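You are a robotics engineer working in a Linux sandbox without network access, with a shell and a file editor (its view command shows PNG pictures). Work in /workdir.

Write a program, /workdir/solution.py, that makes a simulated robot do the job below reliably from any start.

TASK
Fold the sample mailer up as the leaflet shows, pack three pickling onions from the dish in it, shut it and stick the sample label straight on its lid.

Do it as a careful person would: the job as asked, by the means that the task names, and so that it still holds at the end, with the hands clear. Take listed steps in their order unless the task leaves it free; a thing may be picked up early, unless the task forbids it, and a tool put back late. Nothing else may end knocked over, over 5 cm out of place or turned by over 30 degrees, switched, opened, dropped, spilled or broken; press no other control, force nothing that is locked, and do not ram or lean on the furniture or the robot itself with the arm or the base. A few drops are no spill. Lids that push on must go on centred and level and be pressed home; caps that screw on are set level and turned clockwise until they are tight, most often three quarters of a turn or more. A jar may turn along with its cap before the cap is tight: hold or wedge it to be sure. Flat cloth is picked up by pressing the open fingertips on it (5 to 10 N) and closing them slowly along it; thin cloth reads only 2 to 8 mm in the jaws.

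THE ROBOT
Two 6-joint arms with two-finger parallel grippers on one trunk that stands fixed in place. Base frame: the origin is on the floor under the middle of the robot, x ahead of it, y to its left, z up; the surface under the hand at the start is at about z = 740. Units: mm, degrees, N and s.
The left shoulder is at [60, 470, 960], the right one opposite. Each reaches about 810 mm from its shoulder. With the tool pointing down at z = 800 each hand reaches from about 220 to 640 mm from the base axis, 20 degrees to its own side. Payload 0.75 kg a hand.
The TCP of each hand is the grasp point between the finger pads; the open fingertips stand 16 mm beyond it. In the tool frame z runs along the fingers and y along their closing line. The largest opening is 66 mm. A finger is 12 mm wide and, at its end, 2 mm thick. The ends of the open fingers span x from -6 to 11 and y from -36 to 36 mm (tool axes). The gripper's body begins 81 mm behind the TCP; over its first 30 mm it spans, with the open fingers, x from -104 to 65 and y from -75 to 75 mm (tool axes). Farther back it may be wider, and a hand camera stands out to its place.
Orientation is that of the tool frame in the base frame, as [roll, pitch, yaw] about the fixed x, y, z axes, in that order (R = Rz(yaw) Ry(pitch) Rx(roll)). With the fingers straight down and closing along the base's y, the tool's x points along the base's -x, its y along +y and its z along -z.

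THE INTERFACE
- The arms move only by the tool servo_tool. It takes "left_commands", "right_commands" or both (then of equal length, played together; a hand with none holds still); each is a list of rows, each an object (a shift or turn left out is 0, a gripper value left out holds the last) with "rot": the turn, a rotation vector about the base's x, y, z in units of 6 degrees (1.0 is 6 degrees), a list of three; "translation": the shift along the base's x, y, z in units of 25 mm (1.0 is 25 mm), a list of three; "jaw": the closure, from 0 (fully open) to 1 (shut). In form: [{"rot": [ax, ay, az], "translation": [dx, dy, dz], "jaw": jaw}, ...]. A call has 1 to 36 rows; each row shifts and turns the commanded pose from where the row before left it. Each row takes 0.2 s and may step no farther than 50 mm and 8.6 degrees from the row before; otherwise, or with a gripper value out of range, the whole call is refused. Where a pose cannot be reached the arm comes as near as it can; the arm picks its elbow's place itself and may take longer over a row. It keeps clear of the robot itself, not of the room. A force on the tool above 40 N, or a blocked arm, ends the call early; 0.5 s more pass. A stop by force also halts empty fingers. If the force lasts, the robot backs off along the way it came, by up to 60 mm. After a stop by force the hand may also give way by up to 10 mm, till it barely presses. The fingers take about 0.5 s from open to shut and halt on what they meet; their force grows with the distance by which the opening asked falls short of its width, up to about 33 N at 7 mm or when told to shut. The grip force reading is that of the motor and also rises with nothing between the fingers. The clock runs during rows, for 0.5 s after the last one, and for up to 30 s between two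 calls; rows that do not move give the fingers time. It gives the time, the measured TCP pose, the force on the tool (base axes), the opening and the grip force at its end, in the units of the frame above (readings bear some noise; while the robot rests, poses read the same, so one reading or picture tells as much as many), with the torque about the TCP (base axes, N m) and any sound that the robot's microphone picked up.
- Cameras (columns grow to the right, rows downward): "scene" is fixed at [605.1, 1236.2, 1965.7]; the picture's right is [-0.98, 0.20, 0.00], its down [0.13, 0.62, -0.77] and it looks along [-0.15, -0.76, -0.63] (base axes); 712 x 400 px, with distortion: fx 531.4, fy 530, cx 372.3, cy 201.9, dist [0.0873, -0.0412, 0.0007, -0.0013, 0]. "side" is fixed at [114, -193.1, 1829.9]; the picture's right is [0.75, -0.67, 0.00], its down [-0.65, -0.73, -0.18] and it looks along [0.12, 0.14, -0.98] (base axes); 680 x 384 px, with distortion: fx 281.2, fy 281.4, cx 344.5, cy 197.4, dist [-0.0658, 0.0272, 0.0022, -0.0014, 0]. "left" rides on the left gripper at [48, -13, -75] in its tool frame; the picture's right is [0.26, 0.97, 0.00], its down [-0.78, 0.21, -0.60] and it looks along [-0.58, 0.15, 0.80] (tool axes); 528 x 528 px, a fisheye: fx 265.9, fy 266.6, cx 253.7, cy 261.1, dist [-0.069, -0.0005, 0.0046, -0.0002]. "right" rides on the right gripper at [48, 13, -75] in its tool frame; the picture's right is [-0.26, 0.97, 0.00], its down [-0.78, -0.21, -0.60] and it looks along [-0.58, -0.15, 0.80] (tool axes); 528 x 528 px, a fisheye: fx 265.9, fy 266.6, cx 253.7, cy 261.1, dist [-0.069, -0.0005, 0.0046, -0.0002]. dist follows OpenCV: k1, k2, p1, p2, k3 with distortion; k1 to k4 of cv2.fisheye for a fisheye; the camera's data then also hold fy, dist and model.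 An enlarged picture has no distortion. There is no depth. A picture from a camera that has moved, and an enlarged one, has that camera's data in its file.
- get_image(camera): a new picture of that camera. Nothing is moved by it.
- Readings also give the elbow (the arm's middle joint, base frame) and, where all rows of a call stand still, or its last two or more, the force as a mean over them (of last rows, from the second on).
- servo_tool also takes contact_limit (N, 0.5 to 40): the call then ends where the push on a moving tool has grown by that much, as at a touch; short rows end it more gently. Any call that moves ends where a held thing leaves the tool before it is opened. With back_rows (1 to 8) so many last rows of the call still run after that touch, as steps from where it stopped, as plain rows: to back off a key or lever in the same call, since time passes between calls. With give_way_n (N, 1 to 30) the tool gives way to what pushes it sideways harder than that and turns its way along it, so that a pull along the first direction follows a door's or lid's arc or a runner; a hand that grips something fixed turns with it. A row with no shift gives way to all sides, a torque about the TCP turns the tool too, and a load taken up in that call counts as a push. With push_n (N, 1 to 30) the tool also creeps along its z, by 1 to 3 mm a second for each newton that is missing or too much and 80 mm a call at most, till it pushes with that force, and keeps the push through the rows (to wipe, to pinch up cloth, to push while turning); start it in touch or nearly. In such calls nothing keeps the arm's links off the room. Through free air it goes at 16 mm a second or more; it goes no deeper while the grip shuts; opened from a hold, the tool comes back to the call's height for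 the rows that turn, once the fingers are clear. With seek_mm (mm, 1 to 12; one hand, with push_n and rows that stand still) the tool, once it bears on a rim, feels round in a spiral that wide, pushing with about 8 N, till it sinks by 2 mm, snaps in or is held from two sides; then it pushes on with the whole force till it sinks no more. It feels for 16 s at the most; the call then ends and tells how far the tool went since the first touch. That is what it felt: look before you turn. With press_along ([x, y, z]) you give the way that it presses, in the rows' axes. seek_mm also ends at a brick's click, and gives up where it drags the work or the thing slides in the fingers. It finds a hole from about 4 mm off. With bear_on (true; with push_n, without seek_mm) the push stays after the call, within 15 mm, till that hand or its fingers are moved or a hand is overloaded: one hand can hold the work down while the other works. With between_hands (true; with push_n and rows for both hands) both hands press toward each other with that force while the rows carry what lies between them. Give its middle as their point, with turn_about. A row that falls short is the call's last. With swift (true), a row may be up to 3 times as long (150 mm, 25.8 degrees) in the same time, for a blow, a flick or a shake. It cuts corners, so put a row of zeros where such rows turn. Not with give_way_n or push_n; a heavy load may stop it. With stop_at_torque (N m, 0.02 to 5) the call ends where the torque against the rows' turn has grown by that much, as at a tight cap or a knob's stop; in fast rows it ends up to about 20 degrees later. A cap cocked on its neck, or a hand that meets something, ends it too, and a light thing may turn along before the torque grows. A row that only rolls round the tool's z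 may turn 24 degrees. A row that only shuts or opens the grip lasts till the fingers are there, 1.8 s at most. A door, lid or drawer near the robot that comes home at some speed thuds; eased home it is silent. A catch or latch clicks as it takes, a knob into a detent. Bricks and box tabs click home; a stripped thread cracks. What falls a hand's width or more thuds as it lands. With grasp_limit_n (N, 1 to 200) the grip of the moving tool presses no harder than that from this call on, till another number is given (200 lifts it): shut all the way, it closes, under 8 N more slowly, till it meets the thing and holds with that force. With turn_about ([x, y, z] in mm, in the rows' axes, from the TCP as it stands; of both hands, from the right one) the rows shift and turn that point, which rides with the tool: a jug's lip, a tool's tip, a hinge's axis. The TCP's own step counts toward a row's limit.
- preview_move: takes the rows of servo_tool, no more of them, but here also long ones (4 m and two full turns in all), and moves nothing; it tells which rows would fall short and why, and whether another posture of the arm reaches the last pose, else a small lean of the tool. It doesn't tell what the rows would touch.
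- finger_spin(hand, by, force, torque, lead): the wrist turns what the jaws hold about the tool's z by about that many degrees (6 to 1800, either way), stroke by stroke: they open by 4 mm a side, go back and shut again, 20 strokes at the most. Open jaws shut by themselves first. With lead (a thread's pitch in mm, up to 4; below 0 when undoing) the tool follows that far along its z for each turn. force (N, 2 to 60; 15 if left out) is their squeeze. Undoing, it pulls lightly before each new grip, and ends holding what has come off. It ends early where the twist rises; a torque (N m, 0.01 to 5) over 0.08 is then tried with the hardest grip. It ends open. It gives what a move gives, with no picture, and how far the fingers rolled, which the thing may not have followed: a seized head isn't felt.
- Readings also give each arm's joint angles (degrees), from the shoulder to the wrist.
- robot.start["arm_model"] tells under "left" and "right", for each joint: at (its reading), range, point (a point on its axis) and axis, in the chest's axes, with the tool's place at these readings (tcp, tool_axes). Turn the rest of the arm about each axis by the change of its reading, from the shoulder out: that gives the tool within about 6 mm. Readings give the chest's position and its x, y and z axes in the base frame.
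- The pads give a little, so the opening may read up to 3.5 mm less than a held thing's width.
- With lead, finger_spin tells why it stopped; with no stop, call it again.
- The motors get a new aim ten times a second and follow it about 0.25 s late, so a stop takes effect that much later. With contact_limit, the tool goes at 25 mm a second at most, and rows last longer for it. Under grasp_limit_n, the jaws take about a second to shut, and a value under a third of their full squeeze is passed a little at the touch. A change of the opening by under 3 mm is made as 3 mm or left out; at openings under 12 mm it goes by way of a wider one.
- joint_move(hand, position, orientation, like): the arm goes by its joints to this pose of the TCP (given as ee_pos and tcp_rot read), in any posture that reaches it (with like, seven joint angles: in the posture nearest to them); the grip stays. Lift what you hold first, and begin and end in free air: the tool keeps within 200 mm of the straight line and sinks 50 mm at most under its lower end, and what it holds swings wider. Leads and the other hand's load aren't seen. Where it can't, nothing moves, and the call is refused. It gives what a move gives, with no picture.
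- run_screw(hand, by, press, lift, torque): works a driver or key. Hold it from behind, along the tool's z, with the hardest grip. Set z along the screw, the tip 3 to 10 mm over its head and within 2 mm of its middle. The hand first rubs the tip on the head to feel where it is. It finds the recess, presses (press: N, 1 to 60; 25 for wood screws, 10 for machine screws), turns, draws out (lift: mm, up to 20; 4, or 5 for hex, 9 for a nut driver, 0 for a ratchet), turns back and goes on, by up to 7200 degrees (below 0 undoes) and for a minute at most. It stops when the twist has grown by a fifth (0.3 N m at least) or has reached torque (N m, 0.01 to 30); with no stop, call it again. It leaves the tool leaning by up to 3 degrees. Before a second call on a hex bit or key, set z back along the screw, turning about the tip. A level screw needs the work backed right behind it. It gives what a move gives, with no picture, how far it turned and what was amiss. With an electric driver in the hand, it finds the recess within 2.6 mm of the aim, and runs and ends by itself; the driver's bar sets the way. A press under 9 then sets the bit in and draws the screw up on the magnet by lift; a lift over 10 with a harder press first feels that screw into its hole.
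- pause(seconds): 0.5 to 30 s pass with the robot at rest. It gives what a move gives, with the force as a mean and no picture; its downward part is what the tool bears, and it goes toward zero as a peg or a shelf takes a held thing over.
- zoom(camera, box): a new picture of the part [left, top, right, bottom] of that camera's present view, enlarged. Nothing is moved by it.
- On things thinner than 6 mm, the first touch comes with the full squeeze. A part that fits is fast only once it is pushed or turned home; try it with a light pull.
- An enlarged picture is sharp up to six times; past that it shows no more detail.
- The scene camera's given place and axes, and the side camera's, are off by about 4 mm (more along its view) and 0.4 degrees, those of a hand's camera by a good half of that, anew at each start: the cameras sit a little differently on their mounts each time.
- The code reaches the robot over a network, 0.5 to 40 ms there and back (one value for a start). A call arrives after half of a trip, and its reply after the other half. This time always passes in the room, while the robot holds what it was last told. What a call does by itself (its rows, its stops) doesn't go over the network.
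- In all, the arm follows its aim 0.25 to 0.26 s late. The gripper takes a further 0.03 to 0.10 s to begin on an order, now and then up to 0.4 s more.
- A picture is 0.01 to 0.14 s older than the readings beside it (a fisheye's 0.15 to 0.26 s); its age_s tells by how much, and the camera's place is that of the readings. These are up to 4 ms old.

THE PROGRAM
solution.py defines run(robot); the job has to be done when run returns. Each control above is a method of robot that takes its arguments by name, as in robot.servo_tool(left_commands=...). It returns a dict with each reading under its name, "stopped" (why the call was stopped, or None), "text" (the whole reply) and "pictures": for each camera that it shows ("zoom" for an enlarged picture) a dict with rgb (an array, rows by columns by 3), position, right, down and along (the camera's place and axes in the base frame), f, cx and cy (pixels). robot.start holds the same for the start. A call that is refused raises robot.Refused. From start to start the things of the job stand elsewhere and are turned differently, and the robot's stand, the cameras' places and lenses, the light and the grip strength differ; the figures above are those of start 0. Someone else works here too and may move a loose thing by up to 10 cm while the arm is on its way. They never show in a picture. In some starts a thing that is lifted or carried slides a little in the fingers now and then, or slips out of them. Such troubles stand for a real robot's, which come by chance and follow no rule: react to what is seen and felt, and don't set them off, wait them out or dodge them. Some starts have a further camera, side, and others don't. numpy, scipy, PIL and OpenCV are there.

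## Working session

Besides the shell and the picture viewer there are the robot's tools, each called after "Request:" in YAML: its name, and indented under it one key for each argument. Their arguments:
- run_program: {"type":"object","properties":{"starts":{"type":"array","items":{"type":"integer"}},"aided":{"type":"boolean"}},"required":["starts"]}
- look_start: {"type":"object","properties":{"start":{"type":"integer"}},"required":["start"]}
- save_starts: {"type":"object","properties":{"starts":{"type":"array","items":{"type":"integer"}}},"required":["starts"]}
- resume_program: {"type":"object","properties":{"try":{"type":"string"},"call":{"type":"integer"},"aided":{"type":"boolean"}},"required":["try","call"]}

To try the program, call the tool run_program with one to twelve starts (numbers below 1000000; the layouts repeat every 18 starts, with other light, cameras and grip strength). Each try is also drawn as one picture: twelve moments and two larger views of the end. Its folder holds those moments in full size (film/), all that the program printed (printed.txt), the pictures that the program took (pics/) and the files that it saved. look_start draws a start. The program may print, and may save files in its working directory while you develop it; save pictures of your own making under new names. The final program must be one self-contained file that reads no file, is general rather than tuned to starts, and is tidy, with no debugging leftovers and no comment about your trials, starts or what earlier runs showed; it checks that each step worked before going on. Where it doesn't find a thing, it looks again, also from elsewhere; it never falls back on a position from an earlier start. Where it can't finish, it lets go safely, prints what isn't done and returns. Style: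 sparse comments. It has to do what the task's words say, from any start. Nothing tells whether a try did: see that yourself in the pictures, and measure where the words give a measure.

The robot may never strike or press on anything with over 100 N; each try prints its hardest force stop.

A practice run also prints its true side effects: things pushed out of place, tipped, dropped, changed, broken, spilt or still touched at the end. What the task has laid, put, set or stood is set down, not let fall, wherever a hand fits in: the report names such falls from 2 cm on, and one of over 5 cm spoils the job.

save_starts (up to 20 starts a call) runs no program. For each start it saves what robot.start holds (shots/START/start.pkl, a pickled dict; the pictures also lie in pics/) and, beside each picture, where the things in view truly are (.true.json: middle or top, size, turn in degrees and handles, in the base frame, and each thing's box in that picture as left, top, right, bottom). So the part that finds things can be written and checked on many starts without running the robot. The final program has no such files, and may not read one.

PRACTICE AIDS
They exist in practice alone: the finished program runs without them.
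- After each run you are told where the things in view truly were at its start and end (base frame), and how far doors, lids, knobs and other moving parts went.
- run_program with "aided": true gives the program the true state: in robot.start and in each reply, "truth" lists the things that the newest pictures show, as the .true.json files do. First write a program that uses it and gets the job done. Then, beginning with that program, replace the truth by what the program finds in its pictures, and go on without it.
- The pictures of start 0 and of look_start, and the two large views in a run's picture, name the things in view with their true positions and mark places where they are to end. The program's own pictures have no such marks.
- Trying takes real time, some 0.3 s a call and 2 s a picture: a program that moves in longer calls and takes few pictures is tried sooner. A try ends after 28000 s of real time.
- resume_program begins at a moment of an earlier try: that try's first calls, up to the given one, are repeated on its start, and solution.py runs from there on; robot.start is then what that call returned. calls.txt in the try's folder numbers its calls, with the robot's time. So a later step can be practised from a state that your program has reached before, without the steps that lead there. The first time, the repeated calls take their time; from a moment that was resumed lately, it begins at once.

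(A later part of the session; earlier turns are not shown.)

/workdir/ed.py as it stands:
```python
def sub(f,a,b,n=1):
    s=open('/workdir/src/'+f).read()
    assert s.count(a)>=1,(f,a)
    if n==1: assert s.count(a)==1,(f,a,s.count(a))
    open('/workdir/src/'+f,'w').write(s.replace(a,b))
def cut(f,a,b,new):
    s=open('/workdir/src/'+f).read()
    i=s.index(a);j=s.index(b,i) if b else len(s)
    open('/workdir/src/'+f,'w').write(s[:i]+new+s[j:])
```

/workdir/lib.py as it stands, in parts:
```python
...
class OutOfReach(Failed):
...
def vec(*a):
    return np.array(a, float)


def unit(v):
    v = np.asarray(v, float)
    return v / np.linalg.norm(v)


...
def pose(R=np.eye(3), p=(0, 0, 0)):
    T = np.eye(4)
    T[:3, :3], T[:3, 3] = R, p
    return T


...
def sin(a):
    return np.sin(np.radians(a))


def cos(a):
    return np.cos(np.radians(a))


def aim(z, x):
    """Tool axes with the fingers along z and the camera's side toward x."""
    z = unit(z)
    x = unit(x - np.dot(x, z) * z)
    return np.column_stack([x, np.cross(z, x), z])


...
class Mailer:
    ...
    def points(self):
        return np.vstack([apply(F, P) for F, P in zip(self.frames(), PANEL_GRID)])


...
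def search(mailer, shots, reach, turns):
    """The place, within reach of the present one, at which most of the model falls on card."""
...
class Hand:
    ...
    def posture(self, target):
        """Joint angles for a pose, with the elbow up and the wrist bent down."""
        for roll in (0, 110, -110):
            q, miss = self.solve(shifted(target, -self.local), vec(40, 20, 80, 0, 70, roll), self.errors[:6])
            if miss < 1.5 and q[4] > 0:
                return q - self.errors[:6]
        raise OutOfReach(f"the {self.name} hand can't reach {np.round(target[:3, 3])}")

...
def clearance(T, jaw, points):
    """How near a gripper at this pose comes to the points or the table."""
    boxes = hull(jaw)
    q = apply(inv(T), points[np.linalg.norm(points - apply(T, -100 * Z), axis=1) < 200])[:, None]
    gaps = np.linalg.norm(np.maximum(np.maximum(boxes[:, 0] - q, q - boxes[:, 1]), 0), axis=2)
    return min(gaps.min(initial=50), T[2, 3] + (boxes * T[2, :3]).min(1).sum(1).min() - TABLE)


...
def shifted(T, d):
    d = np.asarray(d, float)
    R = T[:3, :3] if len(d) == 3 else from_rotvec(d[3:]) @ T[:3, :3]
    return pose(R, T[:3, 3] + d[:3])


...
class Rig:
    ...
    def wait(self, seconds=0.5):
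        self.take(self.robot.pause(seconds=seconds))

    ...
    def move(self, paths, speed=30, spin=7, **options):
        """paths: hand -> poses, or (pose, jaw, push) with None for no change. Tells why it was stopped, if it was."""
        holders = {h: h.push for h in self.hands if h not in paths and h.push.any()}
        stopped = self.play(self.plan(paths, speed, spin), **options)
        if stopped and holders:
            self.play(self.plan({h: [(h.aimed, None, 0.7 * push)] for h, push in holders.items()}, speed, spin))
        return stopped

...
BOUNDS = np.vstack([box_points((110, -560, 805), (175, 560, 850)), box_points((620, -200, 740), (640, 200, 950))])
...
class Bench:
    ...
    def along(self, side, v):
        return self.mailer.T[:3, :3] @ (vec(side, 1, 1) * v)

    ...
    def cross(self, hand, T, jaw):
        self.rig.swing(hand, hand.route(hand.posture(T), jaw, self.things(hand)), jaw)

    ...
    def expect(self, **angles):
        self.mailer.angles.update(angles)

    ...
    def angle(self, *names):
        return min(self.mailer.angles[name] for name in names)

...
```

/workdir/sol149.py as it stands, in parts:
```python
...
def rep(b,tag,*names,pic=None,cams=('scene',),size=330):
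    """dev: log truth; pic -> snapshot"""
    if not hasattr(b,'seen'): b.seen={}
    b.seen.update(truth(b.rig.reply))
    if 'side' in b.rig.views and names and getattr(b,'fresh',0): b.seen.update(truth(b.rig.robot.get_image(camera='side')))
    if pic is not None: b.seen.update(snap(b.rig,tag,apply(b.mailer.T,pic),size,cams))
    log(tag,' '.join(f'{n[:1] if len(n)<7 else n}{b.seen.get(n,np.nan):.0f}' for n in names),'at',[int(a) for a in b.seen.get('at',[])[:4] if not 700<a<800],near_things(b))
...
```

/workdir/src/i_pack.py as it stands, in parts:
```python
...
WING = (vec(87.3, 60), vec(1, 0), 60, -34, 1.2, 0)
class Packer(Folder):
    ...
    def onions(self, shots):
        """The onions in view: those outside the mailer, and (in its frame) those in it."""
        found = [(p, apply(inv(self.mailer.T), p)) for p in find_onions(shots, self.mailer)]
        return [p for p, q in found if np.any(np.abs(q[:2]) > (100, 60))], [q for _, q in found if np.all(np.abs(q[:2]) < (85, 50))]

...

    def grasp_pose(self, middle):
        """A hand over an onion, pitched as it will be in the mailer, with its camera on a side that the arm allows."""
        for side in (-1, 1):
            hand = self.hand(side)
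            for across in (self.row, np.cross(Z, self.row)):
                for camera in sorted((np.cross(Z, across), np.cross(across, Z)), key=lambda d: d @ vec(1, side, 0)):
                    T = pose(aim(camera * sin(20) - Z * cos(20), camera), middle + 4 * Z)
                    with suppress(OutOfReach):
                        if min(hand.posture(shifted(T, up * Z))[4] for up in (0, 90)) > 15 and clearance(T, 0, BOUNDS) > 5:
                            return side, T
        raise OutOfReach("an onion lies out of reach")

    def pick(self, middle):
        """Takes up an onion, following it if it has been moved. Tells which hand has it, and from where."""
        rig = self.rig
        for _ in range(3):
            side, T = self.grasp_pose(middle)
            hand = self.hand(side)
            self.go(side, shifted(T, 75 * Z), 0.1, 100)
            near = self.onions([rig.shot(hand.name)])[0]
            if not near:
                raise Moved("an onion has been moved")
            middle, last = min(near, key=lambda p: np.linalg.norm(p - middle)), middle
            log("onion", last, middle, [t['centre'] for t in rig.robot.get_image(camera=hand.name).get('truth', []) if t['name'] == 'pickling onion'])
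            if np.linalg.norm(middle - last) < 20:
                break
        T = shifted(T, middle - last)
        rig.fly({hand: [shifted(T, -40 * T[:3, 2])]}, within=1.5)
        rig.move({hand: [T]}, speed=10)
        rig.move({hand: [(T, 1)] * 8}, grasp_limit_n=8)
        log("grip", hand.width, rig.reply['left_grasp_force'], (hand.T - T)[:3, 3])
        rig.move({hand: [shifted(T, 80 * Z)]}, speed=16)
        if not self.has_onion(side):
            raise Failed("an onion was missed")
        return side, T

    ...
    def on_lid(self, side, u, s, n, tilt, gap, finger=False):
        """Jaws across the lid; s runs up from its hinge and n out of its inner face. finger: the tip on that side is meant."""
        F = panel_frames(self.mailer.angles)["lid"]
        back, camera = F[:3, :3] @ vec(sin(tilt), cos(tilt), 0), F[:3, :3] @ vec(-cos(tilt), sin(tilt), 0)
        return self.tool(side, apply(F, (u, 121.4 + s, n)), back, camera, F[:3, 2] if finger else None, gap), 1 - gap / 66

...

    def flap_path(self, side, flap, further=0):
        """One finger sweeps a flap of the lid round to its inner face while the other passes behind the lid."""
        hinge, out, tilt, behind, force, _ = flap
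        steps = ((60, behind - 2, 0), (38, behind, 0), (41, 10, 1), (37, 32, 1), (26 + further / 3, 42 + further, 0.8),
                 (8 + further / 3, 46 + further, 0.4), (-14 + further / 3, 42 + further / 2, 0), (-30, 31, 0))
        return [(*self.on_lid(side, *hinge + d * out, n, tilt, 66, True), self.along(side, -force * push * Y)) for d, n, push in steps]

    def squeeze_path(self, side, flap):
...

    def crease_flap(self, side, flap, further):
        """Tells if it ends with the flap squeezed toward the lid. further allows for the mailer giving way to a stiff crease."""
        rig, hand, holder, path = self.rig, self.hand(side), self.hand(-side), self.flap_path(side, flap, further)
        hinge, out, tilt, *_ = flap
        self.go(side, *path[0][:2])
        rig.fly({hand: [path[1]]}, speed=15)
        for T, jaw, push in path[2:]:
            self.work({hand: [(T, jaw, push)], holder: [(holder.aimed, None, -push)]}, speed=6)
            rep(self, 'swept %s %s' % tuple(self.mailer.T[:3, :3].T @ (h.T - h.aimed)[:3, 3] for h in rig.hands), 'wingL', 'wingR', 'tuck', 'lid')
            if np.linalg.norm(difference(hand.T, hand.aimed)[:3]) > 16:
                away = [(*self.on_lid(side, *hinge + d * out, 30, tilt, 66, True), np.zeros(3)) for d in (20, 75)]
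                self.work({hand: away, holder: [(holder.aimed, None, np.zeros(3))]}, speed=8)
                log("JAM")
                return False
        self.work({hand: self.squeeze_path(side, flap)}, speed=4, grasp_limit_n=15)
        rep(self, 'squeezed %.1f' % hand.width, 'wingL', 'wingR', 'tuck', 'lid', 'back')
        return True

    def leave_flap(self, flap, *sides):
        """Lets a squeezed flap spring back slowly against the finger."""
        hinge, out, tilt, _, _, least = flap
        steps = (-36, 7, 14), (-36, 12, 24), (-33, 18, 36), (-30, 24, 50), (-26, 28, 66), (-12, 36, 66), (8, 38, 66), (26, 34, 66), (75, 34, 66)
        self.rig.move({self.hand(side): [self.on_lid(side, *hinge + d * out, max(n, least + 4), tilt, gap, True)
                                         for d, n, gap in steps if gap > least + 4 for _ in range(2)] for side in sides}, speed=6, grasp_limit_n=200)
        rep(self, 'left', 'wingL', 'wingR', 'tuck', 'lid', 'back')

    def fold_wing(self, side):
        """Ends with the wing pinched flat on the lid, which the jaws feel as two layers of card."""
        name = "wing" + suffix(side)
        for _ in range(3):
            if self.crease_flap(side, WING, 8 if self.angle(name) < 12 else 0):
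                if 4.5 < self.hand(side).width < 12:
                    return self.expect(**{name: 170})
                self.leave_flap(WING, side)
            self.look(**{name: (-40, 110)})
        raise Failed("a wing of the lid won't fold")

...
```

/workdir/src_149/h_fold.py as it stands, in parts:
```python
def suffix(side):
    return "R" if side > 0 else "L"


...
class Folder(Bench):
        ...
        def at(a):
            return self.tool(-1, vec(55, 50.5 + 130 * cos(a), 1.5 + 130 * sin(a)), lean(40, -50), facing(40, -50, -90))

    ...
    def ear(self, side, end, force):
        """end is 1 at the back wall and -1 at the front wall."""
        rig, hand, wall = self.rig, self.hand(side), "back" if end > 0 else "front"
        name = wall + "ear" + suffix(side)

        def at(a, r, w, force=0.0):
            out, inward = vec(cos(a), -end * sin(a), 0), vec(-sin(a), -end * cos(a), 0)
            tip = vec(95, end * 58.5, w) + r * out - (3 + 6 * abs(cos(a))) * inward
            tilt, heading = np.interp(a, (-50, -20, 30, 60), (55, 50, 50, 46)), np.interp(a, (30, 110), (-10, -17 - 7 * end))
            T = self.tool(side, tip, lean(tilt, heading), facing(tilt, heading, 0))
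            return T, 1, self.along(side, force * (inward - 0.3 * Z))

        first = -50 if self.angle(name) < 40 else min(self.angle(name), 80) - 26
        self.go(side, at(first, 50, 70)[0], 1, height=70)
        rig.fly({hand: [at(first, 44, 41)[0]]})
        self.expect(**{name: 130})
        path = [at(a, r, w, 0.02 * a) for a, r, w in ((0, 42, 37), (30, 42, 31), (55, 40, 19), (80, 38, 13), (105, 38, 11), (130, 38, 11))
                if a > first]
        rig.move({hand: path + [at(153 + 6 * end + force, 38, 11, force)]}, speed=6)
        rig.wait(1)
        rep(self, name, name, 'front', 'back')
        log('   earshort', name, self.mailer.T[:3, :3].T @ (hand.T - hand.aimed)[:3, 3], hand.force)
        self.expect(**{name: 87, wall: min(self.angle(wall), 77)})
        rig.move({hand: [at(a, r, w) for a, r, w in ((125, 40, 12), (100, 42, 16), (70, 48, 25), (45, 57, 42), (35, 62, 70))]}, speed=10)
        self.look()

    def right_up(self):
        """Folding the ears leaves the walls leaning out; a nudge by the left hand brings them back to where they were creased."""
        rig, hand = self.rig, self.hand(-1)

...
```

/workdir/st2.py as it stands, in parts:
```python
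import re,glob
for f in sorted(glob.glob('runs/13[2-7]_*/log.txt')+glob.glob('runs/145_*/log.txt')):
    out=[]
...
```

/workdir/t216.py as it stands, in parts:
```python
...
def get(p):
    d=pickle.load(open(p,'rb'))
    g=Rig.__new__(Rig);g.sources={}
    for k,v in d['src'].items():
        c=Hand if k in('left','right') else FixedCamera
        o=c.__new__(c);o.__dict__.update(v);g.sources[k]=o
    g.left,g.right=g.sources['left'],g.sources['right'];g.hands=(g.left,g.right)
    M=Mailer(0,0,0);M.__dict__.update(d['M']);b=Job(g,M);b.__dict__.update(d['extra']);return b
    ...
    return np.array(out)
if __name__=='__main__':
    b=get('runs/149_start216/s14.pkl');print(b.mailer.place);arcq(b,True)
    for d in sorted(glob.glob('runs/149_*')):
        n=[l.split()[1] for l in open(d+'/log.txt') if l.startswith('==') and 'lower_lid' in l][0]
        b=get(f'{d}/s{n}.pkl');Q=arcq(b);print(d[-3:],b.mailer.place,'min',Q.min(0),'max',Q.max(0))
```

```bash
cd /workdir && python3 - <<'E'
from ed import *
sub('h_fold.py','''        rig.move({hand: path + [at(153 + 6 * end + force, 38, 11, force)]}, speed=6)
        rig.wait(1)
        rep(self, name, name, 'front', 'back')
        log('   earshort', name, self.mailer.T[:3, :3].T @ (hand.T - hand.aimed)[:3, 3], hand.force)
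''','''        rig.move({hand: path + [at(153 + 6 * end + force, 38, 11, force)]}, speed=6)
        rig.wait(1)
        # A finger that drags on the floor stops short.
        for w in (15, 18):
            log('   earshort', name, self.mailer.T[:3, :3].T @ (hand.T - hand.aimed)[:3, 3], hand.force)
            if (hand.T - hand.aimed)[:2, 3] @ unit(hand.push[:2]) > -2:
                break
            rig.move({hand: [at(130, 38, w, 2.6), at(153 + 6 * end + force, 38, w, force)]}, speed=6)
            rig.wait(1)
        rep(self, name, name, 'front', 'back')
''')
sub('i_pack.py','def flap_path(self, side, flap, further=0):','def flap_path(self, side, flap, further=0, reach=1.0):')
sub('i_pack.py','''        return [(*self.on_lid(side, *hinge + d * out, n, tilt, 66, True), self.along(side, -force * push * Y)) for d, n, push in steps]
''','''        return [(*self.on_lid(side, *hinge + reach * d * out, min(n, reach * n), tilt, 66, True), self.along(side, -force * push * Y))
                for d, n, push in steps]
''')
sub('i_pack.py','def crease_flap(self, side, flap, further):','def crease_flap(self, side, flap, further, reach=1.0):')
sub('i_pack.py','self.flap_path(side, flap, further)','self.flap_path(side, flap, further, reach)')
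sub('i_pack.py','''        name = "wing" + suffix(side)
        for _ in range(3):
            if self.crease_flap(side, WING, 8 if self.angle(name) < 12 else 0):
                if 4.5 < self.hand(side).width < 12:
                    return self.expect(**{name: 170})
                self.leave_flap(WING, side)
''','''        name, reach = "wing" + suffix(side), 1.0
        for _ in range(4):
            if self.crease_flap(side, WING, 8 if self.angle(name) < 12 else 0, reach):
                if 4.5 < self.hand(side).width < 12:
                    return self.expect(**{name: 170})
                self.leave_flap(WING, side)
                reach = max(0.8, reach - 0.12)
''')
cut('i_pack.py','    def grasp_pose(self, middle):','    def pick(self, middle):','''    def grasp_pose(self, middle):
        """A hand over an onion, pitched as it will be in the mailer, and turned to be within reach and clear of the card."""
        card, options = self.mailer.points(), []
        for side in (-1, 1):
            hand = self.hand(side)
            for across in (self.row, np.cross(Z, self.row)):
                for camera in sorted((np.cross(Z, across), np.cross(across, Z)), key=lambda d: d @ vec(1, side, 0)):
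                    T = pose(aim(camera * sin(20) - Z * cos(20), camera), middle + 4 * Z)
                    with suppress(OutOfReach):
                        if min(hand.posture(shifted(T, up * Z))[4] for up in (0, 90)) > 15 and clearance(T, 0, BOUNDS) > 5:
                            room = min(clearance(shifted(T, up * Z), 0, card + 50 * Z) for up in (50, 90, 130))
                            log("option", side, camera, round(room))
                            options.append((min(room, 36) - 10 * side, side, T))
        if not options:
            raise OutOfReach("an onion lies out of reach")
        return max(options, key=lambda option: option[0])[1:]

''')
E
./mk.sh; cat > t225.py <<'E'
exec(open('t216.py').read().split("if __name__")[0])
import re
for d in sorted(glob.glob('runs/149_*'))+sorted(glob.glob('runs/145_*')):
    L=open(d+'/log.txt').read();n=re.findall(r'== (\d+) pack_one',L)
    if not n: continue
    b=get(f'{d}/s{n[0]}.pkl');b.mailer.place=vec(372,-34,-90)
    on=np.array([x.split() for x in re.findall(r'array\(\[(.*?)\]\)',re.search(r'^onions.*',L,re.M)[0].replace(',',' '))],float)
    out=[]
    for m in on[np.argsort(on[:,1])][:2]:
        O=[]
        def log(*a): O.append('%s%d'%('LR'[a[1]>0],a[3]))
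        side,T=b.grasp_pose(m);out.append(f'{m[:2].round()} {" ".join(O)} -> {side} {T[:2,0]}')
    print(d[-3:],' | '.join(out))
E
python3 t225.py
```

```text
216 [440. 291.] L48 L50 L50 L50 -> -1 [0.1 0.9] | [365. 300.] L50 L50 L50 -> -1 [0.1 0.9]
217 [503. 256.] L28 L50 L50 -> -1 [-0.2 -0.9] | [428. 272.] L29 L50 L50 L50 -> -1 [-0.2 -0.9]
218 [395. 259.] L50 L50 L19 L50 -> -1 [-0.9 -0.4] | [369. 326.] L50 L50 L50 L50 -> -1 [-0.9 -0.4]
219 [467. 271.] L50 L50 L50 L50 -> -1 [-0.7 -0.6] | [417. 328.] L50 L50 L50 L50 -> -1 [-0.7 -0.6]
220 [313. 255.] L50 L50 L50 -> -1 [-0.9  0.3] | [335. 328.] L50 L50 L50 -> -1 [-0.9  0.3]
221 [430. 269.] L41 L50 L50 -> -1 [0.3 0.9] | [360. 295.] L50 L50 L50 -> -1 [0.3 0.9]
222 [281. 255.] L50 L50 L50 -> -1 [-0.9  0.3] | [304. 328.] L50 L50 L50 -> -1 [-0.9  0.3]
223 [353. 277.] L50 L50 L50 L50 -> -1 [0.  0.9] | [428. 278.] L36 L50 L50 L50 -> -1 [-0.  -0.9]
224 [363. 276.] L43 L50 L50 L50 -> -1 [-0.2  0.9] | [438. 288.] L44 L50 L50 L50 -> -1 [-0.2  0.9]
225 [460. 253.] L14 L50 L50 L50 -> -1 [-0.3 -0.9] | [386. 276.] L50 L50 L50 -> -1 [0.3 0.9]
226 [287. 370.] L50 L50 L50 -> -1 [-0.1  0.9] | [365. 376.] L50 L50 L50 -> -1 [-0.1  0.9]
227 [436. 286.] L42 L50 L50 -> -1 [0.2 0.9] | [364. 303.] L50 L50 L50 -> -1 [0.2 0.9]
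198 [440. 291.] L48 L50 L50 L50 -> -1 [0.1 0.9] | [364. 299.] L50 L50 L50 -> -1 [0.1 0.9]
199 [502. 255.] L27 L50 L50 -> -1 [-0.2 -0.9] | [427. 272.] L28 L50 L50 L50 -> -1 [-0.2 -0.9]
200 [396. 259.] L50 L50 L18 L50 -> -1 [-0.9 -0.4] | [369. 327.] L50 L50 L50 L50 -> -1 [-0.9 -0.4]
201 [467. 272.] L50 L50 L50 L50 -> -1 [-0.7 -0.6] | [416. 327.] L50 L50 L50 L50 -> -1 [-0.7 -0.6]
202 [313. 255.] L50 L50 L50 -> -1 [-0.9  0.3] | [334. 324.] L50 L50 L50 -> -1 [-0.9  0.3]
209 [435. 284.] L40 L50 L50 -> -1 [0.2 0.9] | [363. 302.] L50 L50 L50 -> -1 [0.2 0.9]
210 [407. 282.] L50 L50 L50 -> -1 [0.3 0.9] | [336. 308.] L50 L50 L50 -> -1 [0.3 0.9]
213 [412. 306.] L50 L50 L50 -> -1 [0.1 0.9] | [335. 315.] L50 L50 L50 -> -1 [0.1 0.9]
214 [302. 264.] L50 L50 L50 -> -1 [-0.1  0.9] | [377. 276.] L40 L50 L50 L50 -> -1 [-0.1  0.9]
```

```bash
cd /workdir && python3 strip.py && cp final.py solution.py && wc -l solution.py && python3 -c "import solution" && sed -n 1,400p solution.py
```

```text
unused camera state
2114 lines; longest 149
2113 solution.py
"""Fold the sample mailer, pack three onions in it, shut it and label it."""
import re
from contextlib import suppress
from functools import partial

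import cv2
import numpy as np
from scipy import ndimage
from scipy.sparse.csgraph import dijkstra
from scipy.spatial.transform import Rotation

TABLE = 740.0
X, Y, Z = np.eye(3)


class Failed(Exception):
    pass


class OutOfReach(Failed):
    pass


class Moved(Failed):
    pass


class Lost(Moved):
    pass


def vec(*a):
    return np.array(a, float)


def unit(v):
    v = np.asarray(v, float)
    return v / np.linalg.norm(v)


def turn(axis, degrees):
    return Rotation.from_rotvec(unit(axis) * np.radians(degrees)).as_matrix()


def rotvec(R):
    return np.degrees(Rotation.from_matrix(R).as_rotvec())


def from_rotvec(v):
    return Rotation.from_rotvec(np.radians(v)).as_matrix()


def pose(R=np.eye(3), p=(0, 0, 0)):
    T = np.eye(4)
    T[:3, :3], T[:3, 3] = R, p
    return T


def apply(T, P):
    return np.asarray(P, float) @ T[:3, :3].T + T[:3, 3]


def inv(T):
    return pose(T[:3, :3].T, -T[:3, :3].T @ T[:3, 3])


def sin(a):
    return np.sin(np.radians(a))


def cos(a):
    return np.cos(np.radians(a))


def aim(z, x):
    """Tool axes with the fingers along z and the camera's side toward x."""
    z = unit(z)
    x = unit(x - np.dot(x, z) * z)
    return np.column_stack([x, np.cross(z, x), z])


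class View:
    """A picture with its camera."""

    def __init__(self, picture):
        self.rgb = picture["rgb"]
        axes = np.column_stack([picture["right"], picture["down"], picture["along"]])
        self.T = pose(Rotation.from_matrix(axes).as_matrix(), picture["position"])
        self.f = vec(picture["f"], picture.get("fy", picture["f"]))
        self.c = vec(picture["cx"], picture["cy"])
        self.k = picture.get("dist")
        self.fisheye = picture.get("model") == "fisheye"

    def project(self, P, T=None):
        q = apply(inv(self.T if T is None else T), P)
        x, y, z = q[..., 0], q[..., 1], q[..., 2]
        k = self.k
        if self.fisheye:
            r = np.hypot(x, y) + 1e-9
            t = np.minimum(np.arctan2(r, z), 1.6)
            s = t * t
            g = t * (1 + s * (k[0] + s * (k[1] + s * (k[2] + s * k[3])))) / r
            u, v = x * g, y * g
        else:
            z = np.maximum(z, 1e-3)
            u, v = np.clip(x / z, -1.8, 1.8), np.clip(y / z, -1.8, 1.8)
            if k is not None:
                s = u * u + v * v
                g = 1 + np.minimum(s, 2) * (k[0] + np.minimum(s, 2) * k[1])
                u, v = (u * g + 2 * k[2] * u * v + k[3] * (s + 2 * u * u),
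                        v * g + k[2] * (s + 2 * v * v) + 2 * k[3] * u * v)
        return np.stack([u, v], -1) * self.f + self.c

    def rays(self, pixels, T=None):
        q = (np.asarray(pixels, float).reshape(-1, 2) - self.c) / self.f
        if self.fisheye:
            k, d = self.k, np.linalg.norm(q, axis=1) + 1e-9
            t = d.copy()
            for _ in range(12):
                s = t * t
                t = d / (1 + s * (k[0] + s * (k[1] + s * (k[2] + s * k[3]))))
            r = np.column_stack([q * (np.sin(t) / d)[:, None], np.cos(t)])
        else:
            if self.k is not None:
                q = cv2.undistortPoints(q[:, None], np.eye(3), np.array(self.k, float))[:, 0]
            r = np.column_stack([q, np.ones(len(q))])
            r /= np.linalg.norm(r, axis=1)[:, None]
        return r @ (self.T if T is None else T)[:3, :3].T

    def inside(self, uv, margin=3):
        h, w = self.rgb.shape[:2]
        ok = (uv[..., 0] > margin) & (uv[..., 0] < w - 1 - margin)
        ok &= (uv[..., 1] > margin) & (uv[..., 1] < h - 1 - margin)
        if self.fisheye:
            ok &= np.linalg.norm((uv - self.c) / self.f, axis=-1) < 0.98
        return ok


def sample(image, uv):
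    uv = np.asarray(uv, np.float32)
    flat = uv.reshape(-1, uv.shape[-2], 2)
    out = cv2.remap(image, flat[..., 0], flat[..., 1], cv2.INTER_LINEAR)
    return out.reshape(uv.shape[:-1] + image.shape[2:])


CARD = 3.0


def blank_panels():
    """Panels of the flat blank: parent, a point on the crease, the way out, outline."""
    def both(half):
        return half + [(-u, v) for u, v in half[::-1]]

    notch = [(10 * cos(a), -121.4 + 10 * sin(a)) for a in (0, 30, 60, 89)]
    panels = {
        "base": (None, (0, 0), (0, 1), both([(98.3, -56.5), (98.3, 56.5)])),
        "front": ("base", (0, -56.5), (0, -1), both(notch[::-1] + [(95, -121.4), (95, -56.5)])),
        "back": ("base", (0, 56.5), (0, 1), both([(95, 56.5), (95, 121.4)])),
        "lid": ("back", (0, 121.4), (0, 1), both([(87.3, 121.4), (87.3, 231.2)])),
        "tuck": ("lid", (0, 231.2), (0, 1), both(
            [(82.3, 231.2), (82.3, 268), (80.3, 277), (76, 283), (70, 287.5), (62, 289.3)])),
    }
    ear = [(95, 58.8), (143.5, 58.8), (147, 62), (147, 103), (123.5, 117.6), (95, 119)]
    wing = [(87.3, 123), (101.7, 126.7), (113.3, 133.7), (123.3, 143), (135, 156.3),
            (142.5, 170), (142.5, 203.5), (87.3, 223.3)]
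    for s, side in ((1, "R"), (-1, "L")):
        for name, parent, u, outline in (
                ("outer", "base", 98.3, [(98.3, -57.7), (163.2, -57.7), (163.2, 57.7), (98.3, 57.7)]),
                ("top", "outer" + side, 163.2, [(163.2, -54), (170.1, -53.6), (170.1, 53.6), (163.2, 54)]),
                ("inner", "top" + side, 170.1, [(170.1, -53.6), (234.3, -50.7), (234.3, 50.7), (170.1, 53.6)]),
                ("backear", "back", 95, ear),
                ("frontear", "front", 95, [(a, -b) for a, b in ear[::-1]]),
                ("wing", "lid", 87.3, wing)):
            panels[name + side] = (parent, (s * u, 0), (s, 0), [(s * a, b) for a, b in outline[::s]])
    return panels


PANELS = blank_panels()
CREASES = list(PANELS)[1:]


def hinge(at, out, angle):
    c, s, d, p = cos(angle), sin(angle), vec(*out, 0), vec(*at, 0)
    R = np.eye(3) + (c - 1) * (np.outer(d, d) + np.outer(Z, Z)) + s * (np.outer(Z, d) - np.outer(d, Z))
    return pose(R, p - R @ p)


def panel_frames(angles):
    """Where each panel lies in the mailer's frame (u right, v back, w up). "tilt" lifts all before the back wall."""
    tilt = angles.get("tilt", 0)
    frames = {"base": pose(p=(0, 0, CARD / 2)) @ hinge((0, 56.5), (0, -1), tilt)}
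    for name in CREASES:
        parent, at, out, _ = PANELS[name]
        frames[name] = frames[parent] @ hinge(at, out, angles.get(name, 0) + tilt * (name == "back"))
    return frames


def in_outline(name, q, margin=0.0):
    mask = OUTLINE_DEPTH[name]
    i = np.clip(np.rint(q[..., 1] + 130).astype(int), 0, mask.shape[0] - 1)
    j = np.clip(np.rint(q[..., 0] + 245).astype(int), 0, mask.shape[1] - 1)
    return mask[i, j] > margin


def outline_depth(outline):
    mask = np.zeros((430, 490), np.uint8)
    cv2.fillPoly(mask, [np.rint((np.array(outline) + (245, 130)) * 16).astype(np.int32)], 1, shift=4)
    return (ndimage.distance_transform_edt(mask) - ndimage.distance_transform_edt(1 - mask)).astype(np.float32)


OUTLINE_DEPTH = {name: outline_depth(p[3]) for name, p in PANELS.items()}


def edge_points(step=5.0):
    """Points along the panels' borders: panel, place, outward normal, and the panel beyond, if any."""
    rows = []
    for k, (name, (parent, _, _, outline)) in enumerate(PANELS.items()):
        outline = np.array(outline, float)
        joined = [n for n, p in PANELS.items() if p[0] == name or n == parent]
        for a, b in zip(outline, np.roll(outline, -1, 0)):
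            length = np.linalg.norm(b - a)
            if length < 4.5:
                continue
            n = vec(b[1] - a[1], a[0] - b[0]) / length
            count = max(1, int(length / step))
            for t in (np.arange(count) + 0.5) / count:
                p = a + t * (b - a)
                beyond = [list(PANELS).index(m) for m in joined if in_outline(m, p + 2 * n)]
                rows.append((k, *p, 0, *n, 0, beyond[0] if beyond else -1))
    rows = np.array(rows)
    return rows[:, 0].astype(int), rows[:, 1:4], rows[:, 4:7], rows[:, 7].astype(int)


EDGE_PANEL, EDGE_AT, EDGE_OUT, EDGE_BEYOND = edge_points()


class Shot(View):
    """A view prepared for finding card in it, with what is known of its camera's error."""

    def __init__(self, picture, source=None, sigma=(0.7, 0.2)):
        super().__init__(picture)
        self.given, self.source, self.sigma = self.T, source, np.repeat(sigma, 3)
        self.state = source.state() if source else None
        self.place()
        self.balance()

    def place(self):
        """Puts the camera where the calibration of its source says."""
        self.start, self.pivot, self.basis = self.given, self.given[:3, 3], None
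        if self.source:
            self.start, self.pivot, self.basis = self.source.camera(self.given, self.state)
        self.T, self.error = self.start, np.zeros(6)

    def table_colour(self):
        grid = np.mgrid[190:620:8, -480:480:8, TABLE:TABLE + 1].reshape(3, -1).T
        uv = self.project(grid)
        seen = sample(self.rgb, uv[None])[0][self.inside(uv)]
        if len(seen) < 30:
            seen = self.rgb[::8, ::8].reshape(-1, 3)
        return np.maximum(np.median(seen[seen[:, 2] >= np.percentile(seen[:, 2], 97) * 0.75], 0), 1)

    def balance(self):
        white = self.source.white if self.source and self.source.white is not None else self.table_colour()
        self.colour = c = cv2.GaussianBlur(self.rgb.astype(np.float32), (0, 0), 0.7) / np.float32(white)
        self.light = c.mean(2)
        self.warm = c[..., 0] - c[..., 2]
        soft = cv2.GaussianBlur(c, (0, 0), 0.8)
        self.ratio = 2 * (soft[..., 0] - soft[..., 2]) / (soft[..., 0] + soft[..., 2] + 0.08)
        self.card = np.clip((self.ratio - 0.2) / 0.16, 0, 1)
        self.clear = (1 - self.card) * np.clip((self.light - 0.33) / 0.12, 0, 1)
        self.hue = (soft[..., 1] - soft[..., 2]) / np.maximum(soft[..., 0] - soft[..., 2], 0.05)

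    def moved(self, error):
        R = from_rotvec(error[3:])
        return pose(R, self.pivot + error[:3] - R @ self.pivot) @ self.start


class Mailer:
    """Where the mailer stands and how far each crease is folded."""

    def __init__(self, x, y, yaw, angles=None):
        self.place = vec(x, y, yaw)
        self.angles = dict.fromkeys(CREASES + ["tilt"], 0.0)
        self.angles.update(angles or {})

    def copy(self):
        return Mailer(*self.place, self.angles)

    @property
    def T(self):
        return pose(turn(Z, self.place[2]), (*self.place[:2], TABLE))

    def frames(self):
        T = self.T
        return np.array([T @ F for F in panel_frames(self.angles).values()])

    def points(self):
        return np.vstack([apply(F, P) for F, P in zip(self.frames(), PANEL_GRID)])


def first_hit(frames, origin, points, skip):
    """For each line of sight, the nearest panel crossed and how far along (1 is at the point)."""
    near, which = np.full(len(points), np.inf), np.full(len(points), -1)
    for k, name in enumerate(PANELS):
        to_panel = inv(frames[k])
        o = apply(to_panel, origin)
        d = apply(to_panel, points) - o
        t = -o[2] / np.where(np.abs(d[:, 2]) < 1e-9, 1e-9, d[:, 2])
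        hit = (t > 0) & (t < near) & (skip != k) & in_outline(name, o + d * t[:, None])
        near[hit], which[hit] = t[hit], k
    return near, which


def visible_edges(shot, frames):
    """Model edges in view: panel, point on it, pixel, pixel normal, whether on the outline."""
    eye = shot.T[:3, 3]
    facing = np.einsum("ki,ki->k", frames[:, :3, 2], eye - frames[:, :3, 3])
    F = frames[EDGE_PANEL]
    local = EDGE_AT + np.outer(np.sign(facing)[EDGE_PANEL] * CARD / 2, Z)
    crease = EDGE_BEYOND >= 0
    local[crease] += EDGE_OUT[crease] * 1.0
    P = np.einsum("kij,kj->ki", F[:, :3, :3], local) + F[:, :3, 3]
    out = np.einsum("kij,kj->ki", F[:, :3, :3], EDGE_OUT)
    along = np.cross(F[:, :3, 2], out)
    uv = shot.project(P)
    t = shot.project(P + along * 0.5) - uv
    n = np.column_stack([t[:, 1], -t[:, 0]]) / (np.linalg.norm(t, axis=1)[:, None] + 1e-9)
    spread = np.einsum("ki,ki->k", n, shot.project(P + out) - uv)
    n *= np.sign(spread)[:, None]
    distance = np.linalg.norm(P - eye, axis=1)
    near, _ = first_hit(frames, eye, P - out * 2, EDGE_PANEL)
    ok = shot.inside(uv, 6) & ((1 - near) * distance < 4) & (np.abs(spread) > 0.1)
    ok &= np.abs(facing[EDGE_PANEL]) / distance > 0.12
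    beside = eye + shot.rays(uv + n * 5) * distance[:, None]
    near, behind = first_hit(frames, eye, beside, EDGE_PANEL)
    near2, _ = first_hit(frames, eye, eye + shot.rays(uv + n * 2.5) * distance[:, None], EDGE_PANEL)
    outline = (behind < 0) & ~np.isfinite(near2)
    bent = np.einsum("ki,ki->k", F[:, :3, 2], frames[behind][:, :3, 2]) < 0.9
    gap = np.abs(np.einsum("ki,ki->k", frames[behind][:, :3, 2], P - frames[behind][:, :3, 3]))
    inner = (behind >= 0) & ((gap > 7) | (crease & bent & (behind == EDGE_BEYOND)))
    outline &= ~crease | (np.einsum("ki,ki->k", F[:, :3, 2], frames[EDGE_BEYOND][:, :3, 2]) < 0.9)
    ok &= outline | inner
    return EDGE_PANEL[ok], local[ok], uv[ok], n[ok], outline[ok]


def find_edges(shot, uv, n, outline, reach):
    """How far along each normal the edge shows in the picture, and how surely."""
    d = np.arange(-reach - 7, reach + 8)
    side = np.column_stack([-n[:, 1], n[:, 0]])
    line = uv[:, None] + n[:, None] * d[None, :, None]
    valid = shot.inside(line, 1)
    stack = np.dstack([shot.card, shot.clear, shot.warm, np.log(shot.colour[..., 0] + 0.05)])
    profile = sum(sample(stack, line + side[:, None] * k) for k in (-1.5, 0, 1.5)) / 3
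    card, clear, warm, red = np.moveaxis(profile, -1, 0)

    def window(a, first, last):
        return sum(np.roll(a, -k, 1) for k in range(first, last + 1)) / (last - first + 1)

    fall = (np.roll(warm, 1, 1) - np.roll(warm, -1, 1)) / (window(warm, -4, -2).clip(0.03) + 0.02)
    rim = window(card * valid, -4, -2) * window(clear * valid, 3, 5) * np.clip(fall, 0, 1) / 0.4
    step = np.abs(np.roll(red, 1, 1) - np.roll(red, -1, 1))
    fold = window(card * valid, -5, -2) * window(card * valid, 2, 5) * np.clip(step / 0.16, 0, 1.5) * 0.7
    score = np.where(outline[:, None], rim, fold)[:, 6:-6]
    d = d[6:-6]
    best = np.argmax(np.minimum(score[:, 1:-1], 1) * (1 - 0.5 * (d[1:-1] / (reach + 1.0)) ** 2)
                     + 0.01 * score[:, 1:-1], 1) + 1
    k = np.arange(len(uv))
    for _ in range(2):
        best = np.clip(best + np.argmax([score[k, best + j] for j in (-1, 0, 1)], 0) - 1, 1, len(d) - 2)
    a, b, c = score[k, best - 1], score[k, best], score[k, best + 1]
    shift = np.clip(0.5 * (c - a) / np.maximum(2 * b - a - c, 1e-6), -0.5, 0.5)
    weight = np.clip((b - 0.25) / 0.35, 0, 1) * np.where(outline, 1, 0.5)
    return d[best] + shift, weight


def fit(mailer, shots, place_sigma=(5, 5, 2), free=None, reaches=(24, 14, 8, 4, 3), learn=False):
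    """Moves the model and the cameras till the edges match. free: crease -> doubt in degrees."""
    free = free or {}
    names = list(free)
    count = 3 + len(names)
    prior = np.r_[mailer.place, [mailer.angles[c] for c in names], np.zeros(6 * len(shots))]
    sigma = np.concatenate([place_sigma, list(free.values())] + [s.sigma for s in shots])
    spread = np.diag(sigma ** 2.0)
    bases = {}
    for i, shot in enumerate(shots):
        if shot.source:
            B = bases.setdefault(shot.source, np.zeros((len(sigma), shot.basis.shape[1])))
            B[count + 6 * i:count + 6 * i + 6] = shot.basis
    for source, B in bases.items():
        spread += B @ source.spread @ B.T
    stiffness = np.linalg.inv(spread)
    x = np.concatenate([prior[:count]] + [s.error for s in shots])

    def model(x):
        return Mailer(*x[:3], {**mailer.angles, **dict(zip(names, x[3:count]))})

    def world(frames, panel, local):
        F = frames[panel]
        return np.einsum("kij,kj->ki", F[:, :3, :3], local) + F[:, :3, 3]
```

```bash
cd /workdir && grep -n "^class \|^def " solution.py | sed -n 20,200p | awk -F'[(:]' '{print $1":"$2}' | tr '\n' ';'; echo; grep -n "#" solution.py; grep -n "print\|open(\|pickle\|truth\|log(" solution.py; python3 -m pyflakes solution.py 2>/dev/null
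```

```text
188:def panel_frames;198:def in_outline;205:def outline_depth;214:def edge_points;237:class Shot;278:class Mailer;301:def first_hit;314:def visible_edges;346:def find_edges;376:def fit;442:def panel_grid;450:def search;469:def agreement;487:def level_grid;492:def onion_colour;500:def find_onions;526:def label_frame;531:def spot_labels;551:def fit_label;571:class FixedCamera;586:class Hand;753:def hull;762:def box_points;768:def clearance;776:def difference;780:def shifted;786:def between;790:class Rig;938:def lean;943:def facing;949:class Bench;1197:def calibrate;1234:def suffix;1238:def arc;1243:class Folder;1570:class Packer;1804:class Labeller;1904:class Job;2100:def run;
568:STIFFNESS = vec(1.3, 4.0, 4.5, 0.7, 2.6, 0.15)  # N m a degree
601:        # A joint rests short of its command: by its play in the way it last went, and by its sag.
605:        # Joint offsets, then the shift and turn of the camera on its mount.
925:# For each stage: the mailer's x, the y within the arms' reach, and the room (from v, to v, width) to its left and right.
1293:        # A wing that has been bent far is too limp to lift the lid, so the finger then stays low till it is past the crease.
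1394:        # A finger that drags on the floor stops short.
1473:        # Pressing close to the inner crease makes the top crease give instead; too close, and neither gives.
1565:# Flaps of the lid: a point on the crease, the way out, the hand's tilt, its start behind the lid, its push, its last opening.
1768:        # The lean gives reach while the lid is up; lower down it would stretch the wrist out straight.
1840:        # A dab just behind the feeder's edge keeps the rest of the label down while its end is curled.
352:    stack = np.dstack([shot.card, shot.clear, shot.warm, np.log(shot.colour[..., 0] + 0.05)])
2110:        print(f"Not done: {', '.join(todo)} ({error}).")
```

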